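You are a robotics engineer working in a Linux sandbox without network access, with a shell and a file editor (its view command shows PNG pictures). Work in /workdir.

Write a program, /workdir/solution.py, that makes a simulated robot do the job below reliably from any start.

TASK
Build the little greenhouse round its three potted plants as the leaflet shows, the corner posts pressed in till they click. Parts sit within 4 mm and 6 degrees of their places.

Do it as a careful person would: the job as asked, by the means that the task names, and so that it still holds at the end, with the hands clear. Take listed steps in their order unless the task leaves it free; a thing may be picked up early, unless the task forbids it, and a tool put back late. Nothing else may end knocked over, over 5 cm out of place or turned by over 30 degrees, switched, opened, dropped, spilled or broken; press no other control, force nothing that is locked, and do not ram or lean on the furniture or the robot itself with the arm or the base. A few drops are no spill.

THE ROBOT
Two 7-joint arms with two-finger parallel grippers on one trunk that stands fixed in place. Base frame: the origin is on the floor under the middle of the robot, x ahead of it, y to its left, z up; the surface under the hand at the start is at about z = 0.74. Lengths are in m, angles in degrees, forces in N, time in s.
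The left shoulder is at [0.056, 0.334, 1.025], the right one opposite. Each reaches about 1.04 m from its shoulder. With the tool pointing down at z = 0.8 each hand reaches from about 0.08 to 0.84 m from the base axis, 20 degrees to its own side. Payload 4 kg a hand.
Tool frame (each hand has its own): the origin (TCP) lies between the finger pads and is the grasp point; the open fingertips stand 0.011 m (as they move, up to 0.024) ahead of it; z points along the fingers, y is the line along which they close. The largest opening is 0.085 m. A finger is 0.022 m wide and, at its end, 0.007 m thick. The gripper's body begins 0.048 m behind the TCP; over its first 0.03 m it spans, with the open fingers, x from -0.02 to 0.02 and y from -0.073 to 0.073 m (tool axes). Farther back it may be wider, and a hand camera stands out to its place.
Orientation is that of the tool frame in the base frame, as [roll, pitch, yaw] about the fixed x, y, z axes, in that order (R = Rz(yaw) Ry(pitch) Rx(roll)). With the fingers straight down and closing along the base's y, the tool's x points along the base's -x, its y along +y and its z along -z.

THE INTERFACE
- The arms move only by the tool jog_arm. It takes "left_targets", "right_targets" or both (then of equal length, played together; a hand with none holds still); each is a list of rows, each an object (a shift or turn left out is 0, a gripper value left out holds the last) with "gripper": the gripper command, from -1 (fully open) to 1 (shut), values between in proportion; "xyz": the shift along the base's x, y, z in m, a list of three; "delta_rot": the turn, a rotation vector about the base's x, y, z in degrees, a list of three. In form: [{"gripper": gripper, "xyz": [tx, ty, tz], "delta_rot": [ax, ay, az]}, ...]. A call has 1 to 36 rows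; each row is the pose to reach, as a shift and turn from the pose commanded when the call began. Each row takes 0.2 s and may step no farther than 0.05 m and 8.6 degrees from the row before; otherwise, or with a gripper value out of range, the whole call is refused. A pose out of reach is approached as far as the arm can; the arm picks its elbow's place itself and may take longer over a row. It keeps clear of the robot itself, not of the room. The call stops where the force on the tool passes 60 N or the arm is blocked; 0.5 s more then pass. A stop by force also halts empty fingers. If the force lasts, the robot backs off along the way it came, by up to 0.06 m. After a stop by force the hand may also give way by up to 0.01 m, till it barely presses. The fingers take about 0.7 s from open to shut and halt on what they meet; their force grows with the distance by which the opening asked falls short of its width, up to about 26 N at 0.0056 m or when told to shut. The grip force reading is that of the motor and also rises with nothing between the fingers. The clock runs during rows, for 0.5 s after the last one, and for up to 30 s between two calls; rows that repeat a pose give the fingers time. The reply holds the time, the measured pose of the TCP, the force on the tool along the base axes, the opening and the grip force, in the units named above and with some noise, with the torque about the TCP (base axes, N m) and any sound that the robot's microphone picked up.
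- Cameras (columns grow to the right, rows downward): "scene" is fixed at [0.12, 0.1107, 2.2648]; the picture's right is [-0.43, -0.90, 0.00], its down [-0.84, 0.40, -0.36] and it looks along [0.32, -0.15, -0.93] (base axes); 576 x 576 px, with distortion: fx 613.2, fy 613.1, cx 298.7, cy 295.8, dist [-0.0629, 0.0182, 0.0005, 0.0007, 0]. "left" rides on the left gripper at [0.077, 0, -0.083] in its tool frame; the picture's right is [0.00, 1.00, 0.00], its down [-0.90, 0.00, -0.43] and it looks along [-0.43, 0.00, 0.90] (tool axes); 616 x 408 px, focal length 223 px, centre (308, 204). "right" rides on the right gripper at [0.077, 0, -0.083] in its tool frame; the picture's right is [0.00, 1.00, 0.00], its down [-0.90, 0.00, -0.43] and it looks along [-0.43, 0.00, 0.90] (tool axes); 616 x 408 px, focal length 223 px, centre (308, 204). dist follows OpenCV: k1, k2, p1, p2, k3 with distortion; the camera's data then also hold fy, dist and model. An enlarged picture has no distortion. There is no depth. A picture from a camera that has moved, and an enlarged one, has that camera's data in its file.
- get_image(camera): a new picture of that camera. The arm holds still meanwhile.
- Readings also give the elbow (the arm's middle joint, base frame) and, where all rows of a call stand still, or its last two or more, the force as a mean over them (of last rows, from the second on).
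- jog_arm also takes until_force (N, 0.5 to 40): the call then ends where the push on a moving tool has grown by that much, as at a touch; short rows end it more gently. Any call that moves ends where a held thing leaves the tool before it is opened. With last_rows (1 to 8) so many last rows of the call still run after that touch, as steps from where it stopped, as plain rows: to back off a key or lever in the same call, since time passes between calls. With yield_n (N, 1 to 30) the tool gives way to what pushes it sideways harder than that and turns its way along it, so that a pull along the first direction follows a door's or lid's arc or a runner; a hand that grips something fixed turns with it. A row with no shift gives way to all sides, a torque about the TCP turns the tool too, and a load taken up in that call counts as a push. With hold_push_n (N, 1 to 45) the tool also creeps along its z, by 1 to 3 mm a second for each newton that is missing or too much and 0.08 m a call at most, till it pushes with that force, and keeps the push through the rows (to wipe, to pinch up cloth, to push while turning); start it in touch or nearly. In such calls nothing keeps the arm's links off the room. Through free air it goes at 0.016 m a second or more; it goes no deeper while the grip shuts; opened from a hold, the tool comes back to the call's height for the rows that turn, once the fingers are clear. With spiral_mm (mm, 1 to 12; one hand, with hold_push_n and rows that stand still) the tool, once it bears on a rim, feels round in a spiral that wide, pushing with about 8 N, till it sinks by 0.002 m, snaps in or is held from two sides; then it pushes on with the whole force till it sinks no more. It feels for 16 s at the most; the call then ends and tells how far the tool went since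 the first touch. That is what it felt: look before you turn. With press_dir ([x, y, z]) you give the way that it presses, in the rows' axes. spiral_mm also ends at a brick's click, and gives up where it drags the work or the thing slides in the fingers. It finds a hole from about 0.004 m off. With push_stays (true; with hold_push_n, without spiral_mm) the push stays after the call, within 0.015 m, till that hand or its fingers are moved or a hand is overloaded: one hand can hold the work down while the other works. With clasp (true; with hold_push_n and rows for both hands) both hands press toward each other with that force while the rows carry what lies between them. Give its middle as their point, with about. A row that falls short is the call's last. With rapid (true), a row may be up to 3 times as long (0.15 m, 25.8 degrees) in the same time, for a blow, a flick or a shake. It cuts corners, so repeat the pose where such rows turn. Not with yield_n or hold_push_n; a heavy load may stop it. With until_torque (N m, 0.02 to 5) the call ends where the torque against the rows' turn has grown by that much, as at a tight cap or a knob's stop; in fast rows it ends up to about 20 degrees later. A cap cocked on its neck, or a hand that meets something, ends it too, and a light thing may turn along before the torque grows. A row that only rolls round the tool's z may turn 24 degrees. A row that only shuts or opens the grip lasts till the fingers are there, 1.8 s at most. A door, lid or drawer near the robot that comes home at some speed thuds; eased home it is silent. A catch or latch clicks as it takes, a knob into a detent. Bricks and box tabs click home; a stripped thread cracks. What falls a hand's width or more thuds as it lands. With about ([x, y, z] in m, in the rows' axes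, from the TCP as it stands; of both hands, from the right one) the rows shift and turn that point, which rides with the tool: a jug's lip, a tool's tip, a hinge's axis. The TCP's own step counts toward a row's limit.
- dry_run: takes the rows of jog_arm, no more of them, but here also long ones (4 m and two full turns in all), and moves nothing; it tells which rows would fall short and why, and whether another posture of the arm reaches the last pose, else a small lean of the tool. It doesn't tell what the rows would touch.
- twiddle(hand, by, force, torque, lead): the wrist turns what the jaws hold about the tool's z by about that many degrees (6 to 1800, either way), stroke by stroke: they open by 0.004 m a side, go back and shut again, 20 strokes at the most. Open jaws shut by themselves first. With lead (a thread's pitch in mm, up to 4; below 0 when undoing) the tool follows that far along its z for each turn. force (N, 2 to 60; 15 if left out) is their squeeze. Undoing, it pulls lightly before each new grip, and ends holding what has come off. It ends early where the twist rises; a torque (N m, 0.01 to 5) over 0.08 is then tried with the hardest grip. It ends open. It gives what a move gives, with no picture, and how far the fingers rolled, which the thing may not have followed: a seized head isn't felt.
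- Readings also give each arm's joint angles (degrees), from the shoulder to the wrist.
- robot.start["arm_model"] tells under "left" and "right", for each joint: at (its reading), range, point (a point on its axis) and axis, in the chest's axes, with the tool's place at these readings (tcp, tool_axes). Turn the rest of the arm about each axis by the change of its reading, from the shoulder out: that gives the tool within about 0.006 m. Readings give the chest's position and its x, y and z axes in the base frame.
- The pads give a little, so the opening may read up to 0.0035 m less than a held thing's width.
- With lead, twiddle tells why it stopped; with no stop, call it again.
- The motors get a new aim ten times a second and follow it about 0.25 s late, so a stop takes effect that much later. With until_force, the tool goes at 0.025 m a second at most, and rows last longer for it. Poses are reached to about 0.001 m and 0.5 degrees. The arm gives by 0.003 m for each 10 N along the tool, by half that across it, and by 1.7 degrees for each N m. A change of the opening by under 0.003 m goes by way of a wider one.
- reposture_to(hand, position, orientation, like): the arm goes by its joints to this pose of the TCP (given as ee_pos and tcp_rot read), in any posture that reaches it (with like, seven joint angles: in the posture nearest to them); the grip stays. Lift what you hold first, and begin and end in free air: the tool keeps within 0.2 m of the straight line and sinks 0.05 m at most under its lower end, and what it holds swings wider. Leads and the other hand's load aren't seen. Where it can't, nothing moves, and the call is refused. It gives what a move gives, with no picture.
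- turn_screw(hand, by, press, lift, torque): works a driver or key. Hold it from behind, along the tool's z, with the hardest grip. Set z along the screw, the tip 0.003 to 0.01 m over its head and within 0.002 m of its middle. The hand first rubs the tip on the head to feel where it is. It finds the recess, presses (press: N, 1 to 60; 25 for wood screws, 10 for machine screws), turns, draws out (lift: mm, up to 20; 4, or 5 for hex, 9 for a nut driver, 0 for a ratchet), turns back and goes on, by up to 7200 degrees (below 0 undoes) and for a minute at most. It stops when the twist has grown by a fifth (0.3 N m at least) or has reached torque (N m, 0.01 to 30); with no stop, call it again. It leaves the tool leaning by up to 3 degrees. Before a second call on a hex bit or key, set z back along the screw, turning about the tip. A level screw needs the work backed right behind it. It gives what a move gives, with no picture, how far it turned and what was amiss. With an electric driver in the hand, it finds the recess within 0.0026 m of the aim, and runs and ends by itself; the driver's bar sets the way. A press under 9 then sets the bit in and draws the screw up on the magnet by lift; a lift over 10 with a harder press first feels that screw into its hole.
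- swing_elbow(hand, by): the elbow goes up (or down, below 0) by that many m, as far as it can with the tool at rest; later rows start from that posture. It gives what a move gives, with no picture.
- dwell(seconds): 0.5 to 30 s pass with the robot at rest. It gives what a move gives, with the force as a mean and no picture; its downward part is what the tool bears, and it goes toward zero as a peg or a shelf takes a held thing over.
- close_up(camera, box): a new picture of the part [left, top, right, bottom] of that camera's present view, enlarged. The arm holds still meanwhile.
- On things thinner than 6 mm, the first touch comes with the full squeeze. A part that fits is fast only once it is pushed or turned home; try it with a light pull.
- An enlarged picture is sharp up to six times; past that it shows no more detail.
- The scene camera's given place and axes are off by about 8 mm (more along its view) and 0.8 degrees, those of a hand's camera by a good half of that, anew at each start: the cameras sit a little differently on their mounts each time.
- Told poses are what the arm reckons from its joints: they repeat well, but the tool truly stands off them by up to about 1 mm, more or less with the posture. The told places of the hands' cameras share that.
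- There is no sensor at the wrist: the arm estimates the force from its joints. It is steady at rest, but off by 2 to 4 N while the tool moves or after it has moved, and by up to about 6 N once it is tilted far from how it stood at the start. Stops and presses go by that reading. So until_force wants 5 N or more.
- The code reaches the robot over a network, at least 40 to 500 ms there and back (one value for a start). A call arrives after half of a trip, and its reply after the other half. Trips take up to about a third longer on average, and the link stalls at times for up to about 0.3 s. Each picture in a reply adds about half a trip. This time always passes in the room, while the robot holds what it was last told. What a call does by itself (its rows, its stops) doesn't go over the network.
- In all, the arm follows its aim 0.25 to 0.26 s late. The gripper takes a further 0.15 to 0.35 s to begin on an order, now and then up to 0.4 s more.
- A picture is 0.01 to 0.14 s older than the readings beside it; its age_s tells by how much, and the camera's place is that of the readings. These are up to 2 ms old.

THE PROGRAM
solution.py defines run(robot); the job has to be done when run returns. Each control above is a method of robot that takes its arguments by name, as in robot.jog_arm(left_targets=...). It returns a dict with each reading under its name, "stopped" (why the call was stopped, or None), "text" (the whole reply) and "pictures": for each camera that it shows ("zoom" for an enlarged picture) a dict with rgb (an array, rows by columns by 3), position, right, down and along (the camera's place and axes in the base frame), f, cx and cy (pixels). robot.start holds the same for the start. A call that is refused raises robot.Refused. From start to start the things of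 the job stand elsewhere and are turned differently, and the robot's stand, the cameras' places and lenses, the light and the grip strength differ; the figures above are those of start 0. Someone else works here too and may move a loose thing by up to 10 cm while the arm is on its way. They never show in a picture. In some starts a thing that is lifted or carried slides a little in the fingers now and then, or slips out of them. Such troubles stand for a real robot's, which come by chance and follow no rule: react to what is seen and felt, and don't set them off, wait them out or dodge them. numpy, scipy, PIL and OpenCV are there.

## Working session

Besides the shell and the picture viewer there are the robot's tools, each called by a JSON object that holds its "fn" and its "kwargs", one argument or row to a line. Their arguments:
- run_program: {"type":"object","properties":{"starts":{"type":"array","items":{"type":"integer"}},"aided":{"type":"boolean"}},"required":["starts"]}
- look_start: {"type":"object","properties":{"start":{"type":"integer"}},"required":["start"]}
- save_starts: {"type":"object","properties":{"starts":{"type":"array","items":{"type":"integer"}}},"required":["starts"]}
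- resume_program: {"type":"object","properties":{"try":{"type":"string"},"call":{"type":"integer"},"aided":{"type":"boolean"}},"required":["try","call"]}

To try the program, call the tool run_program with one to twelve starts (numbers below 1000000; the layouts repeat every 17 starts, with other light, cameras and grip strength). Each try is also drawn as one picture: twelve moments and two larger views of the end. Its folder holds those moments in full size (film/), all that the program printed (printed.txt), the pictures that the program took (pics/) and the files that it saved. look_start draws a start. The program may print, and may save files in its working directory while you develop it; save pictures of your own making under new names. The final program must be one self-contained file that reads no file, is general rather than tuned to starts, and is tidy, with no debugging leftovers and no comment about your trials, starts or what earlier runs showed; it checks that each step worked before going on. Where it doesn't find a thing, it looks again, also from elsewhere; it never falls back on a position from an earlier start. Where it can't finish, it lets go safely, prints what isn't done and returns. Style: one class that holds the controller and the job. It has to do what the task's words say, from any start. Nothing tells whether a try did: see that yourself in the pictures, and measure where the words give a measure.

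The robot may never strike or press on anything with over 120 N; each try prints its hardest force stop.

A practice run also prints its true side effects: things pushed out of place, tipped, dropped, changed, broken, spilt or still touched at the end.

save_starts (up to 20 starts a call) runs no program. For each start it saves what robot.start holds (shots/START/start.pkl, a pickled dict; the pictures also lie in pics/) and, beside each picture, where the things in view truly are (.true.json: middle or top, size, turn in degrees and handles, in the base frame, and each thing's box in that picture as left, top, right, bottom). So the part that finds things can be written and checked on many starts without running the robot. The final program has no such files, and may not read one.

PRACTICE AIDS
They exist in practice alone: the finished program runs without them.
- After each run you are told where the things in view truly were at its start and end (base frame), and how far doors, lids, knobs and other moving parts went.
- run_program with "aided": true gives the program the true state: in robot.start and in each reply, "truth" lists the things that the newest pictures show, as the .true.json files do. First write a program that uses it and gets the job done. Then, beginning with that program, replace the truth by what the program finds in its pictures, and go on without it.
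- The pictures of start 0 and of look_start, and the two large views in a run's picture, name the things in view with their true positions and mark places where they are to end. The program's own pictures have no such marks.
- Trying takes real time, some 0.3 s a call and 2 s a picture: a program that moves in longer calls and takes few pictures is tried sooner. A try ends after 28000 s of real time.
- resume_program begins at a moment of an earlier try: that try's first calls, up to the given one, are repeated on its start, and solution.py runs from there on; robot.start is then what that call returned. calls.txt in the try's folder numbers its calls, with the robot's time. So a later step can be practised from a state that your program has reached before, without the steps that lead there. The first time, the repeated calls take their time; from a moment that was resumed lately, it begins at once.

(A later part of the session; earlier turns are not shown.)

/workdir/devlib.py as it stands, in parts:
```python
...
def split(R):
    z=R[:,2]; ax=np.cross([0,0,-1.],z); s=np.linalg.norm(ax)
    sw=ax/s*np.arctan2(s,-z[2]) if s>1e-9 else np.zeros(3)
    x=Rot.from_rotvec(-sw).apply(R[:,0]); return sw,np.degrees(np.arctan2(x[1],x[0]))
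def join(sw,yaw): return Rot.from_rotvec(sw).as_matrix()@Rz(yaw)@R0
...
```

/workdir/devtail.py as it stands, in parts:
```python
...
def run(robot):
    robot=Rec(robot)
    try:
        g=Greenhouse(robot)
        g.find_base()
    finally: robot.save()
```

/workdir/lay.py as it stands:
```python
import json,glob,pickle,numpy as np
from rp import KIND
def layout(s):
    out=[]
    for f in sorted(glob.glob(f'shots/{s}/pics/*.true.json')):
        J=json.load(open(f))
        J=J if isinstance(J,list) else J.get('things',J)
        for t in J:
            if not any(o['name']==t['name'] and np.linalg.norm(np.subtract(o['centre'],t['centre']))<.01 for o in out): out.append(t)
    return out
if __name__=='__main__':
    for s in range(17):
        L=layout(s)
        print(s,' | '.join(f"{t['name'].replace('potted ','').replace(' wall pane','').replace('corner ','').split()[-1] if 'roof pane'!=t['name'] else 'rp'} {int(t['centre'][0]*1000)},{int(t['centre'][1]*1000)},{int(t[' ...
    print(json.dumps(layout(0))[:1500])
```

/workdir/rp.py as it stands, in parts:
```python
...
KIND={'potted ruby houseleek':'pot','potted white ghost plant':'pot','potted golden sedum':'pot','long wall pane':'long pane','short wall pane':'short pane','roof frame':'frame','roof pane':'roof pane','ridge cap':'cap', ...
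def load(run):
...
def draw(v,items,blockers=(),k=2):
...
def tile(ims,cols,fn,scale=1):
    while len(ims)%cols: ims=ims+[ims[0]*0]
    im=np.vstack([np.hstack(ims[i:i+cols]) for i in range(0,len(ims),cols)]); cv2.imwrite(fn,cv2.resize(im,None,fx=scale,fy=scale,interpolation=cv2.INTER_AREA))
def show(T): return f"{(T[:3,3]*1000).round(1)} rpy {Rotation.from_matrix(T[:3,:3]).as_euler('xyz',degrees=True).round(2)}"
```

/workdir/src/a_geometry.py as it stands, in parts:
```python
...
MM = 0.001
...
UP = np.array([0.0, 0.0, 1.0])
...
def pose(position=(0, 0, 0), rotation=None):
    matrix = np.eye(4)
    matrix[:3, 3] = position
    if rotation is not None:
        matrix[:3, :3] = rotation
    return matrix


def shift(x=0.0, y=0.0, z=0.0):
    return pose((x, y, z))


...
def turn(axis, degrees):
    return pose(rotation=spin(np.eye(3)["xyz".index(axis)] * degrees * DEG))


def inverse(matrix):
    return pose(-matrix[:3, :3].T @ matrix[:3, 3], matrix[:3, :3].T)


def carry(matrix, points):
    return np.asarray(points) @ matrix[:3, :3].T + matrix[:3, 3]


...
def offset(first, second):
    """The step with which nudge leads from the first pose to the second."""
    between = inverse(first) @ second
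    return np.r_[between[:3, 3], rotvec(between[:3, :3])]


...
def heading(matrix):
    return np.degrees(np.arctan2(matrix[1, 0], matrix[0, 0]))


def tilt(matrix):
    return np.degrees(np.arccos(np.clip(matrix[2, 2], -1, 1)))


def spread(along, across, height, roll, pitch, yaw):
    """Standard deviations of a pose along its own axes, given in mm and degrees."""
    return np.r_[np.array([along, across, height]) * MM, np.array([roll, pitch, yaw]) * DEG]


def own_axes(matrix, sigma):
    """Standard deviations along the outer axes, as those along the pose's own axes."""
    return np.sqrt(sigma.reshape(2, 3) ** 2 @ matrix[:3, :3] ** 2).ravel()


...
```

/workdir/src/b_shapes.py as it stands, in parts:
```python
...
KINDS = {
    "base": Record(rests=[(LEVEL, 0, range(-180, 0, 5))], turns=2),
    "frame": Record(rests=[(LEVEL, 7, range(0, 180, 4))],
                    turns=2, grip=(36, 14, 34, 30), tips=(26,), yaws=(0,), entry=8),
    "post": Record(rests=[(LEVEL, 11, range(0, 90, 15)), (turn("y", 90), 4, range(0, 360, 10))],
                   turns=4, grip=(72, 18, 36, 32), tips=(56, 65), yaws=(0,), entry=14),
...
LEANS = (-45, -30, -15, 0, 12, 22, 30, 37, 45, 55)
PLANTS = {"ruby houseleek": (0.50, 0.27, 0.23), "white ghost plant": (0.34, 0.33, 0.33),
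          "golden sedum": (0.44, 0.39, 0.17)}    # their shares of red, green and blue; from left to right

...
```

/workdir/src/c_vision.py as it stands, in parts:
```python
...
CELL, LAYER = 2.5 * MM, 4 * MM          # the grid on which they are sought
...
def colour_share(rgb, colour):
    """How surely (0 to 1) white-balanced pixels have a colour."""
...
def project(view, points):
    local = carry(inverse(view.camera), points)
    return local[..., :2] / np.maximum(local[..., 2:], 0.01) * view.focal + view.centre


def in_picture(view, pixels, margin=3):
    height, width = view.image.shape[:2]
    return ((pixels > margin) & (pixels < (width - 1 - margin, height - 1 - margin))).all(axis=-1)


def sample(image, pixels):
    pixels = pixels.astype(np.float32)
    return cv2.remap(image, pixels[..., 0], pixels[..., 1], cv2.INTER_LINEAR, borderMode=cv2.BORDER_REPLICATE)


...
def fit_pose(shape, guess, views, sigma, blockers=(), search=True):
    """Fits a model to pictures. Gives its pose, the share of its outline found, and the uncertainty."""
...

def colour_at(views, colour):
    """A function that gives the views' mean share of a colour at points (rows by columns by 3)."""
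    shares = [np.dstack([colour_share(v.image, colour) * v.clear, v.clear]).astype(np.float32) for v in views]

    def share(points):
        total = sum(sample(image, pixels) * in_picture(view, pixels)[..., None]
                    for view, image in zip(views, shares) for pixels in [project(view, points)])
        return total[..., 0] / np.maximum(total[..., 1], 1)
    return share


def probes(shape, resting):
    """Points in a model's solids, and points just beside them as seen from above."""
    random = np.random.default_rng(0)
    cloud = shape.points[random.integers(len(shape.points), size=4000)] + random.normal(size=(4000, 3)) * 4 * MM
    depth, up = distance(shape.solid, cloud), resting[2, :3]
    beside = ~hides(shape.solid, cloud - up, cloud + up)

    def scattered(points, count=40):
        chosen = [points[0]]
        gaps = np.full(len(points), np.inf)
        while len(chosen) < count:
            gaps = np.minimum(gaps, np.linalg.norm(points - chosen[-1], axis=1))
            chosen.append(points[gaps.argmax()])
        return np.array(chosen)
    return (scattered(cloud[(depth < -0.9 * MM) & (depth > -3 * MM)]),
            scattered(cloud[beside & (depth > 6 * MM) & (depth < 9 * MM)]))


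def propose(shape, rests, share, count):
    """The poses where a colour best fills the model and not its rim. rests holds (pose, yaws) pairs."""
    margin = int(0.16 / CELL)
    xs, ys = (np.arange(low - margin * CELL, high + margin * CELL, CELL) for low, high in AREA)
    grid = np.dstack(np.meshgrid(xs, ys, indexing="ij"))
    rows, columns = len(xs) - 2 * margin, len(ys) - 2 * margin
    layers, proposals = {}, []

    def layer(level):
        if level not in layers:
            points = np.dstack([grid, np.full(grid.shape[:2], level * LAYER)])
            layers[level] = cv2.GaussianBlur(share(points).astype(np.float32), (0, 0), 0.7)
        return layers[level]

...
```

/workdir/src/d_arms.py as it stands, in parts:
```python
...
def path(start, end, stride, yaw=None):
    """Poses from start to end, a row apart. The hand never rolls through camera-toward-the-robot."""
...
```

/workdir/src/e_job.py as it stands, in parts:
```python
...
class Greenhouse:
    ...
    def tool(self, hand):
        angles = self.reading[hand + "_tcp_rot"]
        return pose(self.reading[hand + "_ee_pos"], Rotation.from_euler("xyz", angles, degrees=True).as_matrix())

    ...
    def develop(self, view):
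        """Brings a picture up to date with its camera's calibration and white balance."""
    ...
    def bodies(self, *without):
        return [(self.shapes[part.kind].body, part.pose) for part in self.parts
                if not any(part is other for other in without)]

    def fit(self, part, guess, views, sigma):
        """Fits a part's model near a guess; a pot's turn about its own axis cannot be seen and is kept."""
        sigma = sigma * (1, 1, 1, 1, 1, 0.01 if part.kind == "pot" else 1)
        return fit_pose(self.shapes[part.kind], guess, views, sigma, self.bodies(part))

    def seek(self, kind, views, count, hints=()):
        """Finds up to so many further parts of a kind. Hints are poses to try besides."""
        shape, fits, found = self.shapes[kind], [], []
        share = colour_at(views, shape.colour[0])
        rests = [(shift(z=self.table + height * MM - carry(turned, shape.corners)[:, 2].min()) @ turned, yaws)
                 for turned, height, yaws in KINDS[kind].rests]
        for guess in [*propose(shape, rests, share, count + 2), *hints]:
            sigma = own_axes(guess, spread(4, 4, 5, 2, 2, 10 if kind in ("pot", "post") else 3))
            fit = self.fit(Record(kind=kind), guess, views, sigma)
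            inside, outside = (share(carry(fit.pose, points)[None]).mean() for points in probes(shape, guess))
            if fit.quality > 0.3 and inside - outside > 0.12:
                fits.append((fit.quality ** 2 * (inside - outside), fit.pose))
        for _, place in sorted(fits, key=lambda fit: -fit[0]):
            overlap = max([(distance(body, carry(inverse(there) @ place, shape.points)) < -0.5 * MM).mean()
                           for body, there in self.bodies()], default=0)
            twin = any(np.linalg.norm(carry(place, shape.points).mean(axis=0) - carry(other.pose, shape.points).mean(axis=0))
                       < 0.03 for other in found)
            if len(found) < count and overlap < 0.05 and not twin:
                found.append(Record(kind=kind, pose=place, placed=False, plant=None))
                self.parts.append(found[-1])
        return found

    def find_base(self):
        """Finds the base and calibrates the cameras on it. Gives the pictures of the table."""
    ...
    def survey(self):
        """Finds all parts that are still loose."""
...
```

```bash
cd /workdir && python3 - <<'E'
f='src/c_vision.py'; s=open(f).read()
a=s.index('def colour_at'); b=s.index('def probes')
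s=s[:a]+'''def colour_maps(views, colour):
    """Each view with a picture of two layers: its share of a colour, and where it is clear."""
    return [(view, np.dstack([colour_share(view.image, colour) * view.clear, view.clear]).astype(np.float32))
            for view in views]


def colour_at(maps, points):
    """The mean share of the colour at these points."""
    total = sum(sample(image, pixels[None])[0] * in_picture(view, pixels)[:, None]
                for view, image in maps for pixels in [project(view, points)])
    return np.mean(total[:, 0] / np.maximum(total[:, 1], 1))


def colour_layer(maps, corner, rows, columns):
    """The share of the colour on a level grid that begins at the corner; rows go along x."""
    total = 0
    for view, image in maps:
        lens = np.r_[np.c_[view.focal * np.eye(2), view.centre], [UP]]
        plane = lens @ inverse(view.camera)[:3] @ np.c_[(0, CELL, 0, 0), (CELL, 0, 0, 0), (*corner, 1)]
        total = total + cv2.warpPerspective(image, plane, (columns, rows), flags=cv2.INTER_LINEAR | cv2.WARP_INVERSE_MAP)
    return cv2.GaussianBlur(total[..., 0] / np.maximum(total[..., 1], 1), (0, 0), 0.7)


'''+s[b:]
s=s.replace('def propose(shape, rests, share, count):','def propose(shape, rests, maps, count):')
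s=s.replace('''    grid = np.dstack(np.meshgrid(xs, ys, indexing="ij"))
''','')
s=s.replace('''            points = np.dstack([grid, np.full(grid.shape[:2], level * LAYER)])
            layers[level] = cv2.GaussianBlur(share(points).astype(np.float32), (0, 0), 0.7)
''','''            layers[level] = colour_layer(maps, (xs[0], ys[0], level * LAYER), len(xs), len(ys))
''')
open(f,'w').write(s)
f='src/e_job.py'; s=open(f).read()
s=s.replace("share = colour_at(views, shape.colour[0])","maps = colour_maps(views, shape.colour[0])")
s=s.replace("propose(shape, rests, share, count + 2)","propose(shape, rests, maps, 2 * count + 3)")
s=s.replace("(share(carry(fit.pose, points)[None]).mean() for points in probes(shape, guess))","(colour_at(maps, carry(fit.pose, points)) for points in probes(shape, guess))")
s=s.replace('''        return fit_pose(self.shapes[part.kind], guess, views, sigma, self.bodies(part))''','''        shape = self.shapes[part.kind]
        showing = [view for view in views if in_picture(view, project(view, carry(guess, shape.corners))).mean() > 0.2]
        return fit_pose(shape, guess, showing or views, sigma, self.bodies(part))''')
open(f,'w').write(s)
f='src/b_shapes.py'; s=open(f).read()
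s=s.replace('''PLANTS = {"ruby houseleek": (0.50, 0.27, 0.23), "white ghost plant": (0.34, 0.33, 0.33),
          "golden sedum": (0.44, 0.39, 0.17)} ''','''PLANTS = {"ruby houseleek": (0.51, 0.305, 0.185), "white ghost plant": (0.335, 0.34, 0.325),
          "golden sedum": (0.475, 0.41, 0.115)} ''')
open(f,'w').write(s)
E
cat > t3.py <<'E'
# offline survey with a replayed robot
import os; os.environ['OMP_NUM_THREADS']=os.environ['OPENBLAS_NUM_THREADS']='1'
from rp import *
from lay import layout
cv2.setNumThreads(1)
def replay(run):
    g,V,log=load(run); O=V[:12]; it=iter(V[12:20])
    g.overviews=lambda:O; g.view_from=lambda *a:None; g.look_at=lambda *a:g.develop(next(it))
    return g,O
def middle(g,p):
    c=g.shapes[p.kind].corners; return carry(p.pose,(c.min(0)+c.max(0))/2)
def score(g,s):
    L=[t for t in layout(s%17) if t['name'] in KIND and KIND[t['name']]!='base']; out=[]; used=[]
    for t in L:
        k=KIND[t['name']]; c=[p for p in g.parts if p.kind==k]
        p=min(c,key=lambda p:np.linalg.norm(middle(g,p)-t['centre']),default=None)
        e=(middle(g,p)-t['centre'])*1000 if p else np.ones(3)*99
        if np.linalg.norm(e)>15: out.append(f"MISS {k} {t['centre']}"); continue
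        used.append(p); per=360/KINDS[k].turns; dy=(heading(p.pose)-t['yaw']+per/2)%per-per/2 if k!='pot' else 0
        if k=='pot' and p.plant not in t['name']: out.append('NAME')
        if np.abs(e).max()>2.6 or abs(dy)>3 or abs(tilt(p.pose)-t.get('tilt',0))>4: out.append(f"{k} e={e.round(1)} dyaw {dy:.0f} tilt {tilt(p.pose):.0f}/{t.get('tilt')}")
    out+=[f"FALSE {p.kind} {middle(g,p).round(3)}" for p in g.parts if p.kind!='base' and not any(p is u for u in used)]
    return out
def one(run):
    g,O=replay(run); t=time.time(); g.survey(); s=int(run.split('start')[1])
    pickle.dump([(p.kind,p.pose,p.plant) for p in g.parts],open(f'v/parts{s%17}.pkl','wb'))
    return f"{run} {time.time()-t:.0f}s "+'; '.join(score(g,s))
if __name__=='__main__':
    from multiprocessing import Pool
    runs=sys.argv[1:] or sorted(os.path.basename(d) for d in glob.glob('runs/008_*'))
    for r in Pool(2).imap(one,runs): print(r,flush=True)
E
python3 t3.py
```

```text
008_start17 14s MISS long pane [0.673, 0.286, 0.795]; MISS long pane [0.723, 0.286, 0.795]; MISS short pane [0.622, 0.356, 0.795]; MISS short pane [0.623, 0.216, 0.795]; cap e=[-1.9  0.6 -3.8] dyaw 0 tilt 49/0; post e=[-2.1 -0.4  5.1] dyaw 1 tilt 1/0; post e=[-3.   0.2  5.8] dyaw -1 tilt 0/0; post e=[-1.1  1.   3.1] dyaw -0 tilt 1/0; MISS post [0.777, 0.196, 0.809]; FALSE post [0.844 0.215 0.756]; FALSE long pane [0.623 0.31  0.795]; FALSE long pane [0.622 0.262 0.794]; FALSE short pane [0.724 0.242 0.793]; FALSE short pane [0.723 0.33  0.795]
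008_start18 13s post e=[-2.7 -1.3  8. ] dyaw 0 tilt 1/0; post e=[-1.1  0.1  4.3] dyaw 1 tilt 0/0; post e=[-0.5  0.5  2.9] dyaw 0 tilt 0/0; post e=[-0.2  0.8  2.9] dyaw 0 tilt 0/0
008_start19 14s pot e=[ 2.1 -2.9  0.9] dyaw 0 tilt 1/0; pot e=[ 0.6 -2.1 -3.4] dyaw 0 tilt 0/0; pot e=[-0.3 -1.5 -3.1] dyaw 0 tilt 4/0; MISS long pane [0.576, 0.294, 0.795]; long pane e=[-0.7 -0.4 -4.4] dyaw 1 tilt 1/1; MISS short pane [0.53, 0.367, 0.795]; MISS short pane [0.523, 0.227, 0.795]; roof pane e=[-3.6 -0.8 -1.7] dyaw 2 tilt 2/4; MISS post [0.679, 0.259, 0.809]; post e=[-1.1  4.5  1.4] dyaw 19 tilt 2/0; FALSE post [ 0.337 -0.553  0.76 ]; FALSE short pane [0.799 0.521 0.795]
008_start22 14s MISS short pane [0.529, 0.45, 0.795]; post e=[-1.1 -0.2  3.1] dyaw 0 tilt 0/0; post e=[-1.  -0.   2.8] dyaw 1 tilt 0/0; post e=[-1.4  0.4  2.8] dyaw 0 tilt 1/0; post e=[-0.8  1.2  3.1] dyaw -0 tilt 1/0; FALSE short pane [ 0.836 -0.063  0.796]
008_start24 14s pot e=[-0.7 -0.4  5.2] dyaw 0 tilt 1/0; MISS post [0.733, 0.25, 0.809]; FALSE post [ 0.379 -0.185  0.75 ]
008_start25 14s MISS long pane [0.679, 0.28, 0.795]; MISS long pane [0.729, 0.28, 0.795]; MISS short pane [0.629, 0.35, 0.795]; MISS short pane [0.629, 0.21, 0.795]; roof pane e=[ 1.2 -1.3 -2.9] dyaw -0 tilt 2/0; post e=[-3.8 -2.3  5.5] dyaw -0 tilt 1/0; FALSE long pane [0.629 0.302 0.796]; FALSE long pane [0.629 0.255 0.795]; FALSE short pane [0.728 0.235 0.796]; FALSE short pane [0.729 0.321 0.795]
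008_start26 14s roof pane e=[-0.8 -0.1 -7.4] dyaw 0 tilt 1/0; post e=[-0.1 -1.7 -2.6] dyaw -1 tilt 1/0
008_start27 14s MISS short pane [0.579, 0.31, 0.795]; MISS cap [0.422, 0.253, 0.751]; FALSE cap [0.424 0.236 0.753]; FALSE short pane [ 0.87  -0.059  0.795]
008_start28 14s post e=[ 0.3 -1.3  3.1] dyaw 2 tilt 0/0; post e=[-0.2 -1.6  3.6] dyaw 1 tilt 0/0; post e=[-0.7 -1.1  4. ] dyaw 0 tilt 0/0; MISS post [0.683, 0.29, 0.809]; FALSE post [ 0.326 -0.381  0.749]
008_start29 15s MISS long pane [0.679, 0.28, 0.795]; long pane e=[-1.  -2.6  3.4] dyaw -0 tilt 2/1; MISS short pane [0.629, 0.35, 0.795]; MISS short pane [0.629, 0.21, 0.795]; post e=[-2.3 -2.8  6.2] dyaw -0 tilt 1/0; post e=[ 2.8 -2.  -3.7] dyaw 1 tilt 1/0; post e=[ 1.5 -2.6 -2.5] dyaw -0 tilt 1/0; MISS post [0.783, 0.19, 0.809]; FALSE post [ 0.857 -0.14   0.761]; FALSE long pane [0.629 0.303 0.793]; FALSE short pane [0.678 0.233 0.797]
008_start30 14s long pane e=[-0.5  0.2  3.5] dyaw -0 tilt 2/1; frame e=[-2.7 -1.5  4.5] dyaw 0 tilt 1/0; MISS post [0.683, 0.24, 0.809]; FALSE post [0.327 0.468 0.751]
008_start31 14s pot e=[-0.5  0.4 -4.9] dyaw 0 tilt 0/0; frame e=[-0.4 -3.8  0.4] dyaw -1 tilt 1/0; post e=[-1.5 -1.6  4.4] dyaw -1 tilt 0/0; post e=[-2.4 -1.4  5.5] dyaw -0 tilt 0/0; post e=[-3.6 -0.6  9.3] dyaw -1 tilt 1/0
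```

```bash
cd /workdir && cat > t4.py <<'E'
from t3 import *
run=sys.argv[1]
g,O=replay(run); g.survey()
ims=[draw(v,[(g.shapes[p.kind],p.pose) for p in g.parts],k=1) for v in O]
sel=[int(a) for a in sys.argv[2:]] or range(12)
tile([ims[i] for i in sel],3 if len(sel)>4 else 2,'v/a.png',1)
print([round(v.focal) for v in O])
E
python3 t4.py 008_start17 0 1 2 3 4 5
```

```text
[572, 627, 572, 627, 624, 486, 623, 486, 627, 489, 572, 627]
```

View /workdir/v/a.png

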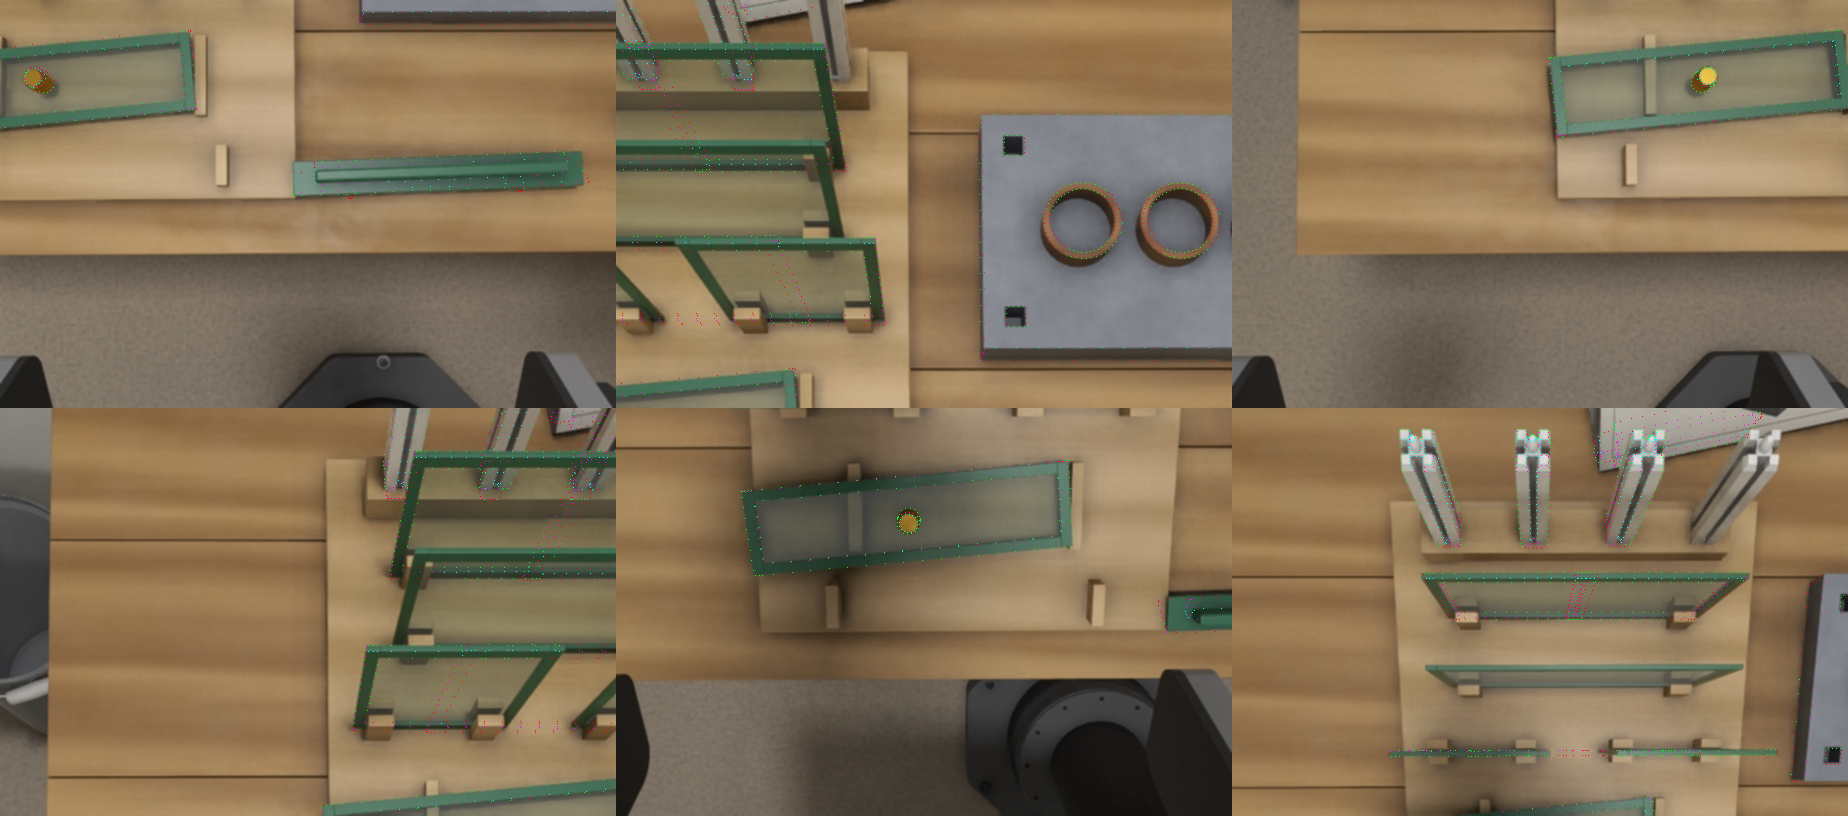

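```bash
cd /workdir && cat > t5.py <<'E'
from t3 import *
import rp
run,kinds=sys.argv[1],sys.argv[2:]
g,O=replay(run); s=int(run.split('start')[1])
seek=g.seek
def dbg(kind,views,count,hints=()):
    if kind in kinds:
        shape=g.shapes[kind]; maps=colour_maps(views,shape.colour[0])
        rests=[(shift(z=g.table+h*MM-carry(t,shape.corners)[:,2].min())@t,y) for t,h,y in KINDS[kind].rests]
        c=shape.corners; mid=(c.min(0)+c.max(0))/2
        tr=[pose(t['centre'])@turn('z',t['yaw'])@pose(-mid) for t in layout(s%17) if KIND.get(t['name'])==kind]
        for tag,G in (('prop',propose(shape,rests,maps,2*count+3)),('true',tr)):
          for guess in G:
            fit=g.fit(Record(kind=kind),guess,views,own_axes(guess,spread(4,4,5,2,2,10 if kind in('pot','post') else 3)))
            i,o=(colour_at(maps,carry(fit.pose,p)) for p in probes(shape,guess))
            i0,o0=(colour_at(maps,carry(guess,p)) for p in probes(shape,guess))
            print(kind,tag,(carry(guess,mid)*1000).round(),round(heading(guess)),f'{i0:.2f} {o0:.2f} ->',(carry(fit.pose,mid)*1000).round(1),round(heading(fit.pose)),round(tilt(fit.pose)),f'q {fit.quality:.2f} in {i:.2f} out {o:.2f}')
    return seek(kind,views,count,hints)
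g.seek=dbg; g.survey()
E
python3 t5.py 008_start17 post 'long pane' 'short pane' cap
```

```text
post prop [780. 377. 809.] 15 0.93 0.27 -> [774.9 375.6 814.1] 1 1 q 0.63 in 0.94 out 0.27
post prop [778. 315. 809.] 0 0.83 0.24 -> [774.  316.2 814.8] -1 0 q 0.54 in 0.85 out 0.25
post prop [775. 195. 809.] 60 0.78 0.32 -> [775.2 194.8 813.9] 55 1 q 0.35 in 0.84 out 0.40
post prop [ 478. -228.  809.] 0 0.75 0.31 -> [ 483.7 -229.   810. ] -1 1 q 0.42 in 0.70 out 0.34
post prop [778. 255. 809.] 0 0.80 0.42 -> [775.9 257.  812.1] 0 1 q 0.55 in 0.81 out 0.45
post prop [760. 372. 809.] 30 0.67 0.24 -> [762.5 372.5 811.8] 29 0 q 0.35 in 0.72 out 0.28
post prop [798. 315. 809.] 0 0.58 0.28 -> [788.9 316.7 803.6] -1 1 q 0.30 in 0.75 out 0.28
post prop [ 610. -390.  809.] 30 0.74 0.42 -> [ 610.5 -388.   807.2] 28 0 q 0.15 in 0.75 out 0.47
post prop [758. 315. 809.] 0 0.57 0.24 -> [758.4 315.7 810.8] 3 1 q 0.20 in 0.63 out 0.26
post prop [795. 185. 809.] 75 0.70 0.39 -> [788.  187.3 809. ] 84 1 q 0.32 in 0.79 out 0.42
post prop [798. 247. 809.] 60 0.78 0.50 -> [797.4 252.2 800.1] 67 1 q 0.35 in 0.71 out 0.61
post prop [787. 612. 753.] 0 0.91 0.30 -> [788.3 610.8 753.4] 118 90 q 0.24 in 0.84 out 0.32
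post prop [778. 617. 753.] 180 0.91 0.42 -> [779.2 612.  750.5] -90 90 q 0.19 in 0.92 out 0.48
post prop [850. 224. 753.] 90 0.85 0.41 -> [846.4 218.9 753.3] -101 90 q 0.40 in 0.93 out 0.51
post prop [767. 612. 753.] 0 0.91 0.34 -> [768.5 610.5 754.1] -15 90 q 0.14 in 0.92 out 0.34
post prop [608. -84. 753.] -90 0.89 0.45 -> [608.9 -77.5 759.3] -100 89 q 0.07 in 0.96 out 0.57
post prop [ 343. -544.  753.] -90 0.84 0.48 -> [ 341.  -552.2  754.6] -86 90 q 0.11 in 0.70 out 0.48
post prop [ 702. -128.  753.] 0 0.88 0.43 -> [ 700.3 -126.1  750.8] -117 90 q 0.21 in 0.89 out 0.46
post prop [845. 222. 753.] -80 0.90 0.47 -> [844.  215.3 756. ] -116 89 q 0.45 in 0.90 out 0.49
post prop [608.  56. 753.] -90 0.90 0.46 -> [608.9  47.1 759.1] -88 90 q 0.49 in 0.97 out 0.58
post prop [855. 137. 753.] 90 0.75 0.33 -> [854.1 133.5 760.5] 174 90 q 0.15 in 0.66 out 0.32
post prop [ 649. -125.  753.] 0 0.94 0.48 -> [ 657.2 -126.1  751. ] -129 90 q 0.51 in 0.92 out 0.53
post true [777. 376. 809.] -90 0.89 0.33 -> [774.8 375.6 814.1] -89 1 q 0.63 in 0.93 out 0.32
post true [777. 316. 809.] -90 0.83 0.26 -> [774.  316.2 814.8] -91 0 q 0.56 in 0.86 out 0.27
post true [777. 256. 809.] -90 0.80 0.43 -> [775.9 257.  812. ] -90 1 q 0.56 in 0.81 out 0.43
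post true [777. 196. 809.] -90 0.86 0.38 -> [776.6 197.2 810.9] -90 0 q 0.59 in 0.85 out 0.36
cap prop [490.  55. 759.] 93 0.92 0.11 -> [489.8  53.5 758.6] 92 1 q 0.56 in 0.94 out 0.12
cap prop [493.  35. 759.] 93 0.85 0.11 -> [490.4  37.5 759.1] 92 1 q 0.28 in 0.90 out 0.11
cap prop [490.  75. 759.] 93 0.86 0.15 -> [489.2  75.7 758.4] 92 0 q 0.06 in 0.88 out 0.17
cap prop [493.  15. 759.] 93 0.78 0.11 -> [491.1  12.6 758.9] 92 1 q 0.12 in 0.79 out 0.11
cap prop [490.  95. 759.] 93 0.72 0.14 -> [488.7  96.5 757.6] 92 1 q 0.10 in 0.76 out 0.16
cap prop [489.  53. 754.] 93 0.94 0.19 -> [488.1  53.6 750.2] 92 49 q 0.62 in 0.95 out 0.24
cap prop [489.  73. 754.] 93 0.88 0.21 -> [487.4  71.2 750.2] 92 50 q 0.27 in 0.89 out 0.25
cap prop [492.  28. 754.] 93 0.87 0.20 -> [488.9  29.2 751. ] 92 50 q 0.24 in 0.88 out 0.23
cap prop [489.  93. 754.] 93 0.74 0.17 -> [486.7  90.4 750. ] 92 50 q 0.25 in 0.75 out 0.21
cap prop [492.   8. 754.] 93 0.75 0.19 -> [489.6   9.  751.3] 92 50 q 0.23 in 0.77 out 0.21
cap true [490.  53. 754.] -88 0.97 0.09 -> [489.8  53.5 758.5] -88 1 q 0.60 in 0.96 out 0.10
long pane prop [623. 310. 795.] 90 0.73 0.09 -> [622.7 309.8 794.9] 90 1 q 0.54 in 0.72 out 0.10
long pane prop [623. 262. 795.] 90 0.73 0.13 -> [622.4 261.9 793.9] 90 1 q 0.45 in 0.69 out 0.14
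long pane prop [623. 282. 795.] 90 0.67 0.12 -> [622.4 283.1 793.7] 90 1 q 0.08 in 0.63 out 0.10
long pane prop [673. 285. 795.] 90 0.67 0.19 -> [672.3 287.  793.9] 90 1 q 0.47 in 0.68 out 0.20
long pane prop [723. 287. 795.] 90 0.65 0.21 -> [723.6 287.4 794.4] 90 2 q 0.44 in 0.78 out 0.22
long pane prop [673. 305. 795.] 90 0.56 0.16 -> [672.2 300.7 794.1] 90 1 q 0.15 in 0.53 out 0.19
long pane prop [623. 330. 795.] 90 0.56 0.09 -> [622.3 329.5 794.9] 90 0 q 0.05 in 0.55 out 0.09
long pane true [673. 286. 795.] -90 0.66 0.23 -> [672.3 287.1 793.9] -90 1 q 0.49 in 0.66 out 0.23
long pane true [723. 286. 795.] -90 0.66 0.19 -> [723.6 285.  794.4] -90 2 q 0.32 in 0.77 out 0.18
short pane prop [725. 330. 795.] 90 0.52 0.17 -> [723.3 329.5 795.2] 90 2 q 0.33 in 0.65 out 0.20
short pane prop [723. 242. 795.] 90 0.50 0.19 -> [723.9 242.3 793.4] 90 1 q 0.36 in 0.58 out 0.18
short pane prop [725. 277. 795.] 90 0.47 0.22 -> [723.7 275.7 794.2] 90 2 q 0.12 in 0.58 out 0.23
short pane prop [723. 302. 795.] 95 0.43 0.15 -> [723.5 303.1 794.5] 91 2 q 0.12 in 0.57 out 0.24
short pane prop [770. 365. 795.] 165 0.30 0.03 -> [767.8 365.  796.3] 164 0 q 0.22 in 0.30 out 0.02
short pane prop [723. 362. 795.] 165 0.29 0.06 -> [720.8 360.5 793.1] 164 1 q 0.15 in 0.27 out 0.08
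short pane prop [705. 205. 795.] 15 0.31 0.05 -> [700.6 203.  796. ] 14 1 q 0.08 in 0.24 out 0.06
short pane true [622. 356. 795.] -90 0.17 0.03 -> [622.9 354.8 794.7] -90 1 q 0.74 in 0.13 out 0.03
short pane true [623. 216. 795.] -90 0.17 0.02 -> [623.5 217.  793.1] -90 2 q 0.65 in 0.18 out 0.02
```

```bash
cd /workdir && cat > t6.py <<'E'
from t3 import *
print([ (t['name'],t['size']) for t in layout(0) if t['name'] in('ridge cap','corner post','roof pane')][:4])
for run in sys.argv[1:]:
    g,V,log=load(run); nominal={h:s.mount.copy() for h,s in g.hands.items()}
    O=V[:12]; it=iter(V[12:20])
    g.overviews=lambda:O; g.view_from=lambda *a:None; g.look_at=lambda *a:g.develop(next(it))
    g.find_base(); print(run,show(g.base.pose),[ (offset(nominal[h],g.hands[h].mount)*([1000]*3+[57.3]*3)).round(1) for h in nominal])
    for i,v in enumerate(V):
        g.develop(v); P=log[v.call-1][2]['pictures']['zoom']
        cam=pose(P['position'],Rotation.from_matrix(np.c_[P['right'],P['down'],P['along']]).as_matrix())
        d=offset(v.tool@nominal[v.hand],cam)*([1000]*3+[57.3]*3)
        f=fit_pose(g.shapes['base'],g.base.pose,[v],spread(3,3,5,.05,.05,.5))
        e=(f.pose-g.base.pose)[:3,3]*1000
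        print(i,v.hand,'cam-tcp',d.round(2),'base',e.round(1) if f.quality>.3 else '',round(f.quality,2),P.get('age_s'))
E
python3 t6.py 008_start17 008_start19
```

```text
[('roof pane', [0.203, 0.054, 0.018]), ('roof pane', [0.203, 0.054, 0.018]), ('ridge cap', [0.2, 0.024, 0.029]), ('corner post', [0.018, 0.018, 0.116])]
008_start17 [674.9 -15.1 761.8] rpy [ -0.    -0.   -89.99] [array([ 4.8, -1.9, 15.2,  0.1,  0.4,  0.2]), array([-1.7, -0.2,  3.2,  0. ,  0.4, -0.3])]
0 left cam-tcp [ 0.65  0.01 -0.27  0.15  0.    0.02] base  0.05 0.035
1 left cam-tcp [ 0.35 -0.19 -0.36  0.12  0.05 -0.02] base [-0.   0.9 -0.2] 0.93 0.045
2 left cam-tcp [ 1.24  0.32 -0.08  0.13 -0.11 -0.15] base  0.0 0.023
3 left cam-tcp [ 1.14  0.31 -0.18  0.12 -0.17 -0.25] base  0.0 0.043
4 left cam-tcp [ 0.59  1.07 -0.29  0.16 -0.03 -0.12] base  0.0 0.018
5 left cam-tcp [ 1.09  1.07 -0.29  0.15 -0.07 -0.06] base [ 0.8  0.4 -1.3] 0.58 0.027
6 right cam-tcp [-0.84  2.38  0.93  0.15  0.05 -0.03] base  0.0 0.016
7 right cam-tcp [-1.24  2.5   0.86  0.18  0.11 -0.09] base  0.0 0.022
8 right cam-tcp [-0.29  2.33  2.44  0.09  0.1  -0.02] base [-0.   0.5  0.6] 0.82 0.033
9 right cam-tcp [-0.19  2.42  1.95  0.14  0.08 -0.02] base [-0.4  0.6 -0.2] 1.0 0.039
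10 right cam-tcp [-0.69  2.46  0.74  0.19  0.08 -0.01] base  0.2 0.03
11 right cam-tcp [-0.59  2.46  0.74  0.19  0.07 -0.01] base [-0.3  0.5 -2.9] 0.84 0.03
12 right cam-tcp [-1.42  0.77  1.05  0.08  0.16 -0.03] base [0.  0.2 0.4] 1.0 0.03
13 right cam-tcp [-1.11  1.22  1.47  0.12  0.03 -0.04] base [-0.   0.4  0.4] 0.98 0.029
14 right cam-tcp [-0.79  2.32  0.68  0.18  0.06 -0.01] base [-0.1  0.  -0.2] 0.99 0.046
15 right cam-tcp [-0.06  1.69  0.55  0.11  0.03 -0.  ] base [-0.6 -0.  -0.2] 1.0 0.015
16 left cam-tcp [ 0.85 -0.62 -0.05  0.09 -0.05 -0.01] base [ 0.4 -0.1 -0.3] 1.0 0.018
17 left cam-tcp [ 1.04  0.36  0.04  0.19 -0.08 -0.11] base [ 0.1  0.  -0.4] 0.99 0.015
18 left cam-tcp [ 0.69  0.35  0.38  0.16  0.03 -0.01] base [ 0.  -0.1  0.1] 1.0 0.031
19 left cam-tcp [ 0.5   0.04  0.83  0.12  0.01 -0.21] base [ 0.1 -0.4  0.6] 1.0 0.027
008_start19 [575.5 -15.3 762. ] rpy [ -0.    -0.   -89.41] [array([-0.1, -0.7,  0.4, -0.4,  0. , -0.3]), array([ 2.7,  0.3,  4.2, -0.3,  0.3, -0.3])]
0 left cam-tcp [ 0.13 -1.63 -0.16 -0.07  0.02  0.01] base [ 0.2  0.8 -1.5] 0.98 0.109
1 left cam-tcp [ 0.13 -1.73 -0.25 -0.08  0.04  0.01] base [ 0.1  0.6 -1.9] 1.0 0.138
2 left cam-tcp [ 0.47 -1.6   0.04 -0.09 -0.17 -0.14] base  0.0 0.133
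3 left cam-tcp [ 0.87 -1.59  0.25 -0.12 -0.21 -0.16] base  0.0 0.114
4 left cam-tcp [ 0.49 -1.48 -0.57  0.09  0.02  0.04] base  0.0 0.138
5 left cam-tcp [-0.01 -1.05 -0.69  0.16  0.06  0.04] base [ 1.4 -0.1 -0.7] 0.59 0.133
6 right cam-tcp [ 2.16 -0.77 -0.42 -0.04  0.01 -0.02] base  0.0 0.119
7 right cam-tcp [ 2.16 -0.89 -0.34 -0.04  0.02 -0.03] base  0.0 0.137
8 right cam-tcp [ 2.4  -0.31  0.38 -0.03 -0.1  -0.09] base [ 1.1 -0.9  0.9] 1.0 0.112
9 right cam-tcp [ 2.8  -0.37  0.17 -0.01 -0.16 -0.1 ] base [ 0.7 -0.6  0.7] 1.0 0.13
10 right cam-tcp [ 2.21 -0.47 -0.32  0.08  0.03 -0.02] base [-2.4  0.9 -0.3] 0.81 0.13
11 right cam-tcp [ 2.31 -0.38 -0.52  0.1   0.01 -0.02] base [-2.   1.5 -1.8] 0.9 0.115
12 right cam-tcp [ 1.35  0.84 -0.89 -0.05 -0.01 -0.01] base [-0.1  0.2 -0.2] 1.0 0.139
13 right cam-tcp [ 2.24  0.29 -0.14  0.04 -0.02  0.01] base [ 0.4 -0.3  0. ] 1.0 0.127
14 right cam-tcp [ 2.32 -0.8  -0.76  0.03  0.    0.05] base [-0.2  0.2  0.2] 0.99 0.117
15 right cam-tcp [ 1.48 -1.15 -0.4  -0.   -0.04 -0.08] base [ 0.  -0.2  0.3] 1.0 0.109
16 left cam-tcp [-0.04 -1.42  0.15 -0.12 -0.06 -0.07] base [0.6 0.4 1. ] 1.0 0.129
17 left cam-tcp [ 0.04 -0.91  0.21 -0.04  0.08 -0.01] base [ 0.1 -0.4  0.2] 0.99 0.127
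18 left cam-tcp [ 0.22 -1.38  0.03 -0.02  0.01 -0.04] base [-0.4 -0.2 -0.4] 0.99 0.112
19 left cam-tcp [ 1.15 -0.72 -0.2  -0.05 -0.06 -0.01] base [ 0.3  0.5 -0.8] 1.0 0.12
```

```bash
cd /workdir && cat > t7.py <<'E'
from t3 import *
run=sys.argv[1]; kind=sys.argv[2]; s=int(run.split('start')[1])
g,O=replay(run); g.find_base()
shape=g.shapes[kind]; c=shape.corners; mid=(c.min(0)+c.max(0))/2
tr=[pose(t['centre'])@turn('z',t['yaw'])@pose(-mid) for t in layout(s%17) if KIND.get(t['name'])==kind]
ims=[]
for i,v in enumerate(O):
    g.develop(v)
    px=project(v,np.vstack([carry(T,c) for T in tr]))
    if in_picture(v,px).mean()>.2:
        fs=[fit_pose(shape,T,[v],spread(3,3,3,1,1,1)) for T in tr]
        print(i,[( ((f.pose-T)[:3,3]*1000).round(1),round(f.quality,2)) for f,T in zip(fs,tr)])
        im=draw(v,[(shape,T) for T in tr],k=2); m=np.clip(px.mean(0)*2,(400,200),(1232-400,816-200)).astype(int)
        ims.append(im[m[1]-200:m[1]+200,m[0]-400:m[0]+400])
tile(ims,2,'v/a.png')
E
python3 t7.py 008_start17 cap
```

```text
0 [(array([ 0.5,  0.6, -0.8]), np.float64(0.9))]
4 [(array([ 0.9, -1. , -0.2]), np.float64(0.65))]
8 [(array([-1.6,  0.6, -0.3]), np.float64(0.87))]
```

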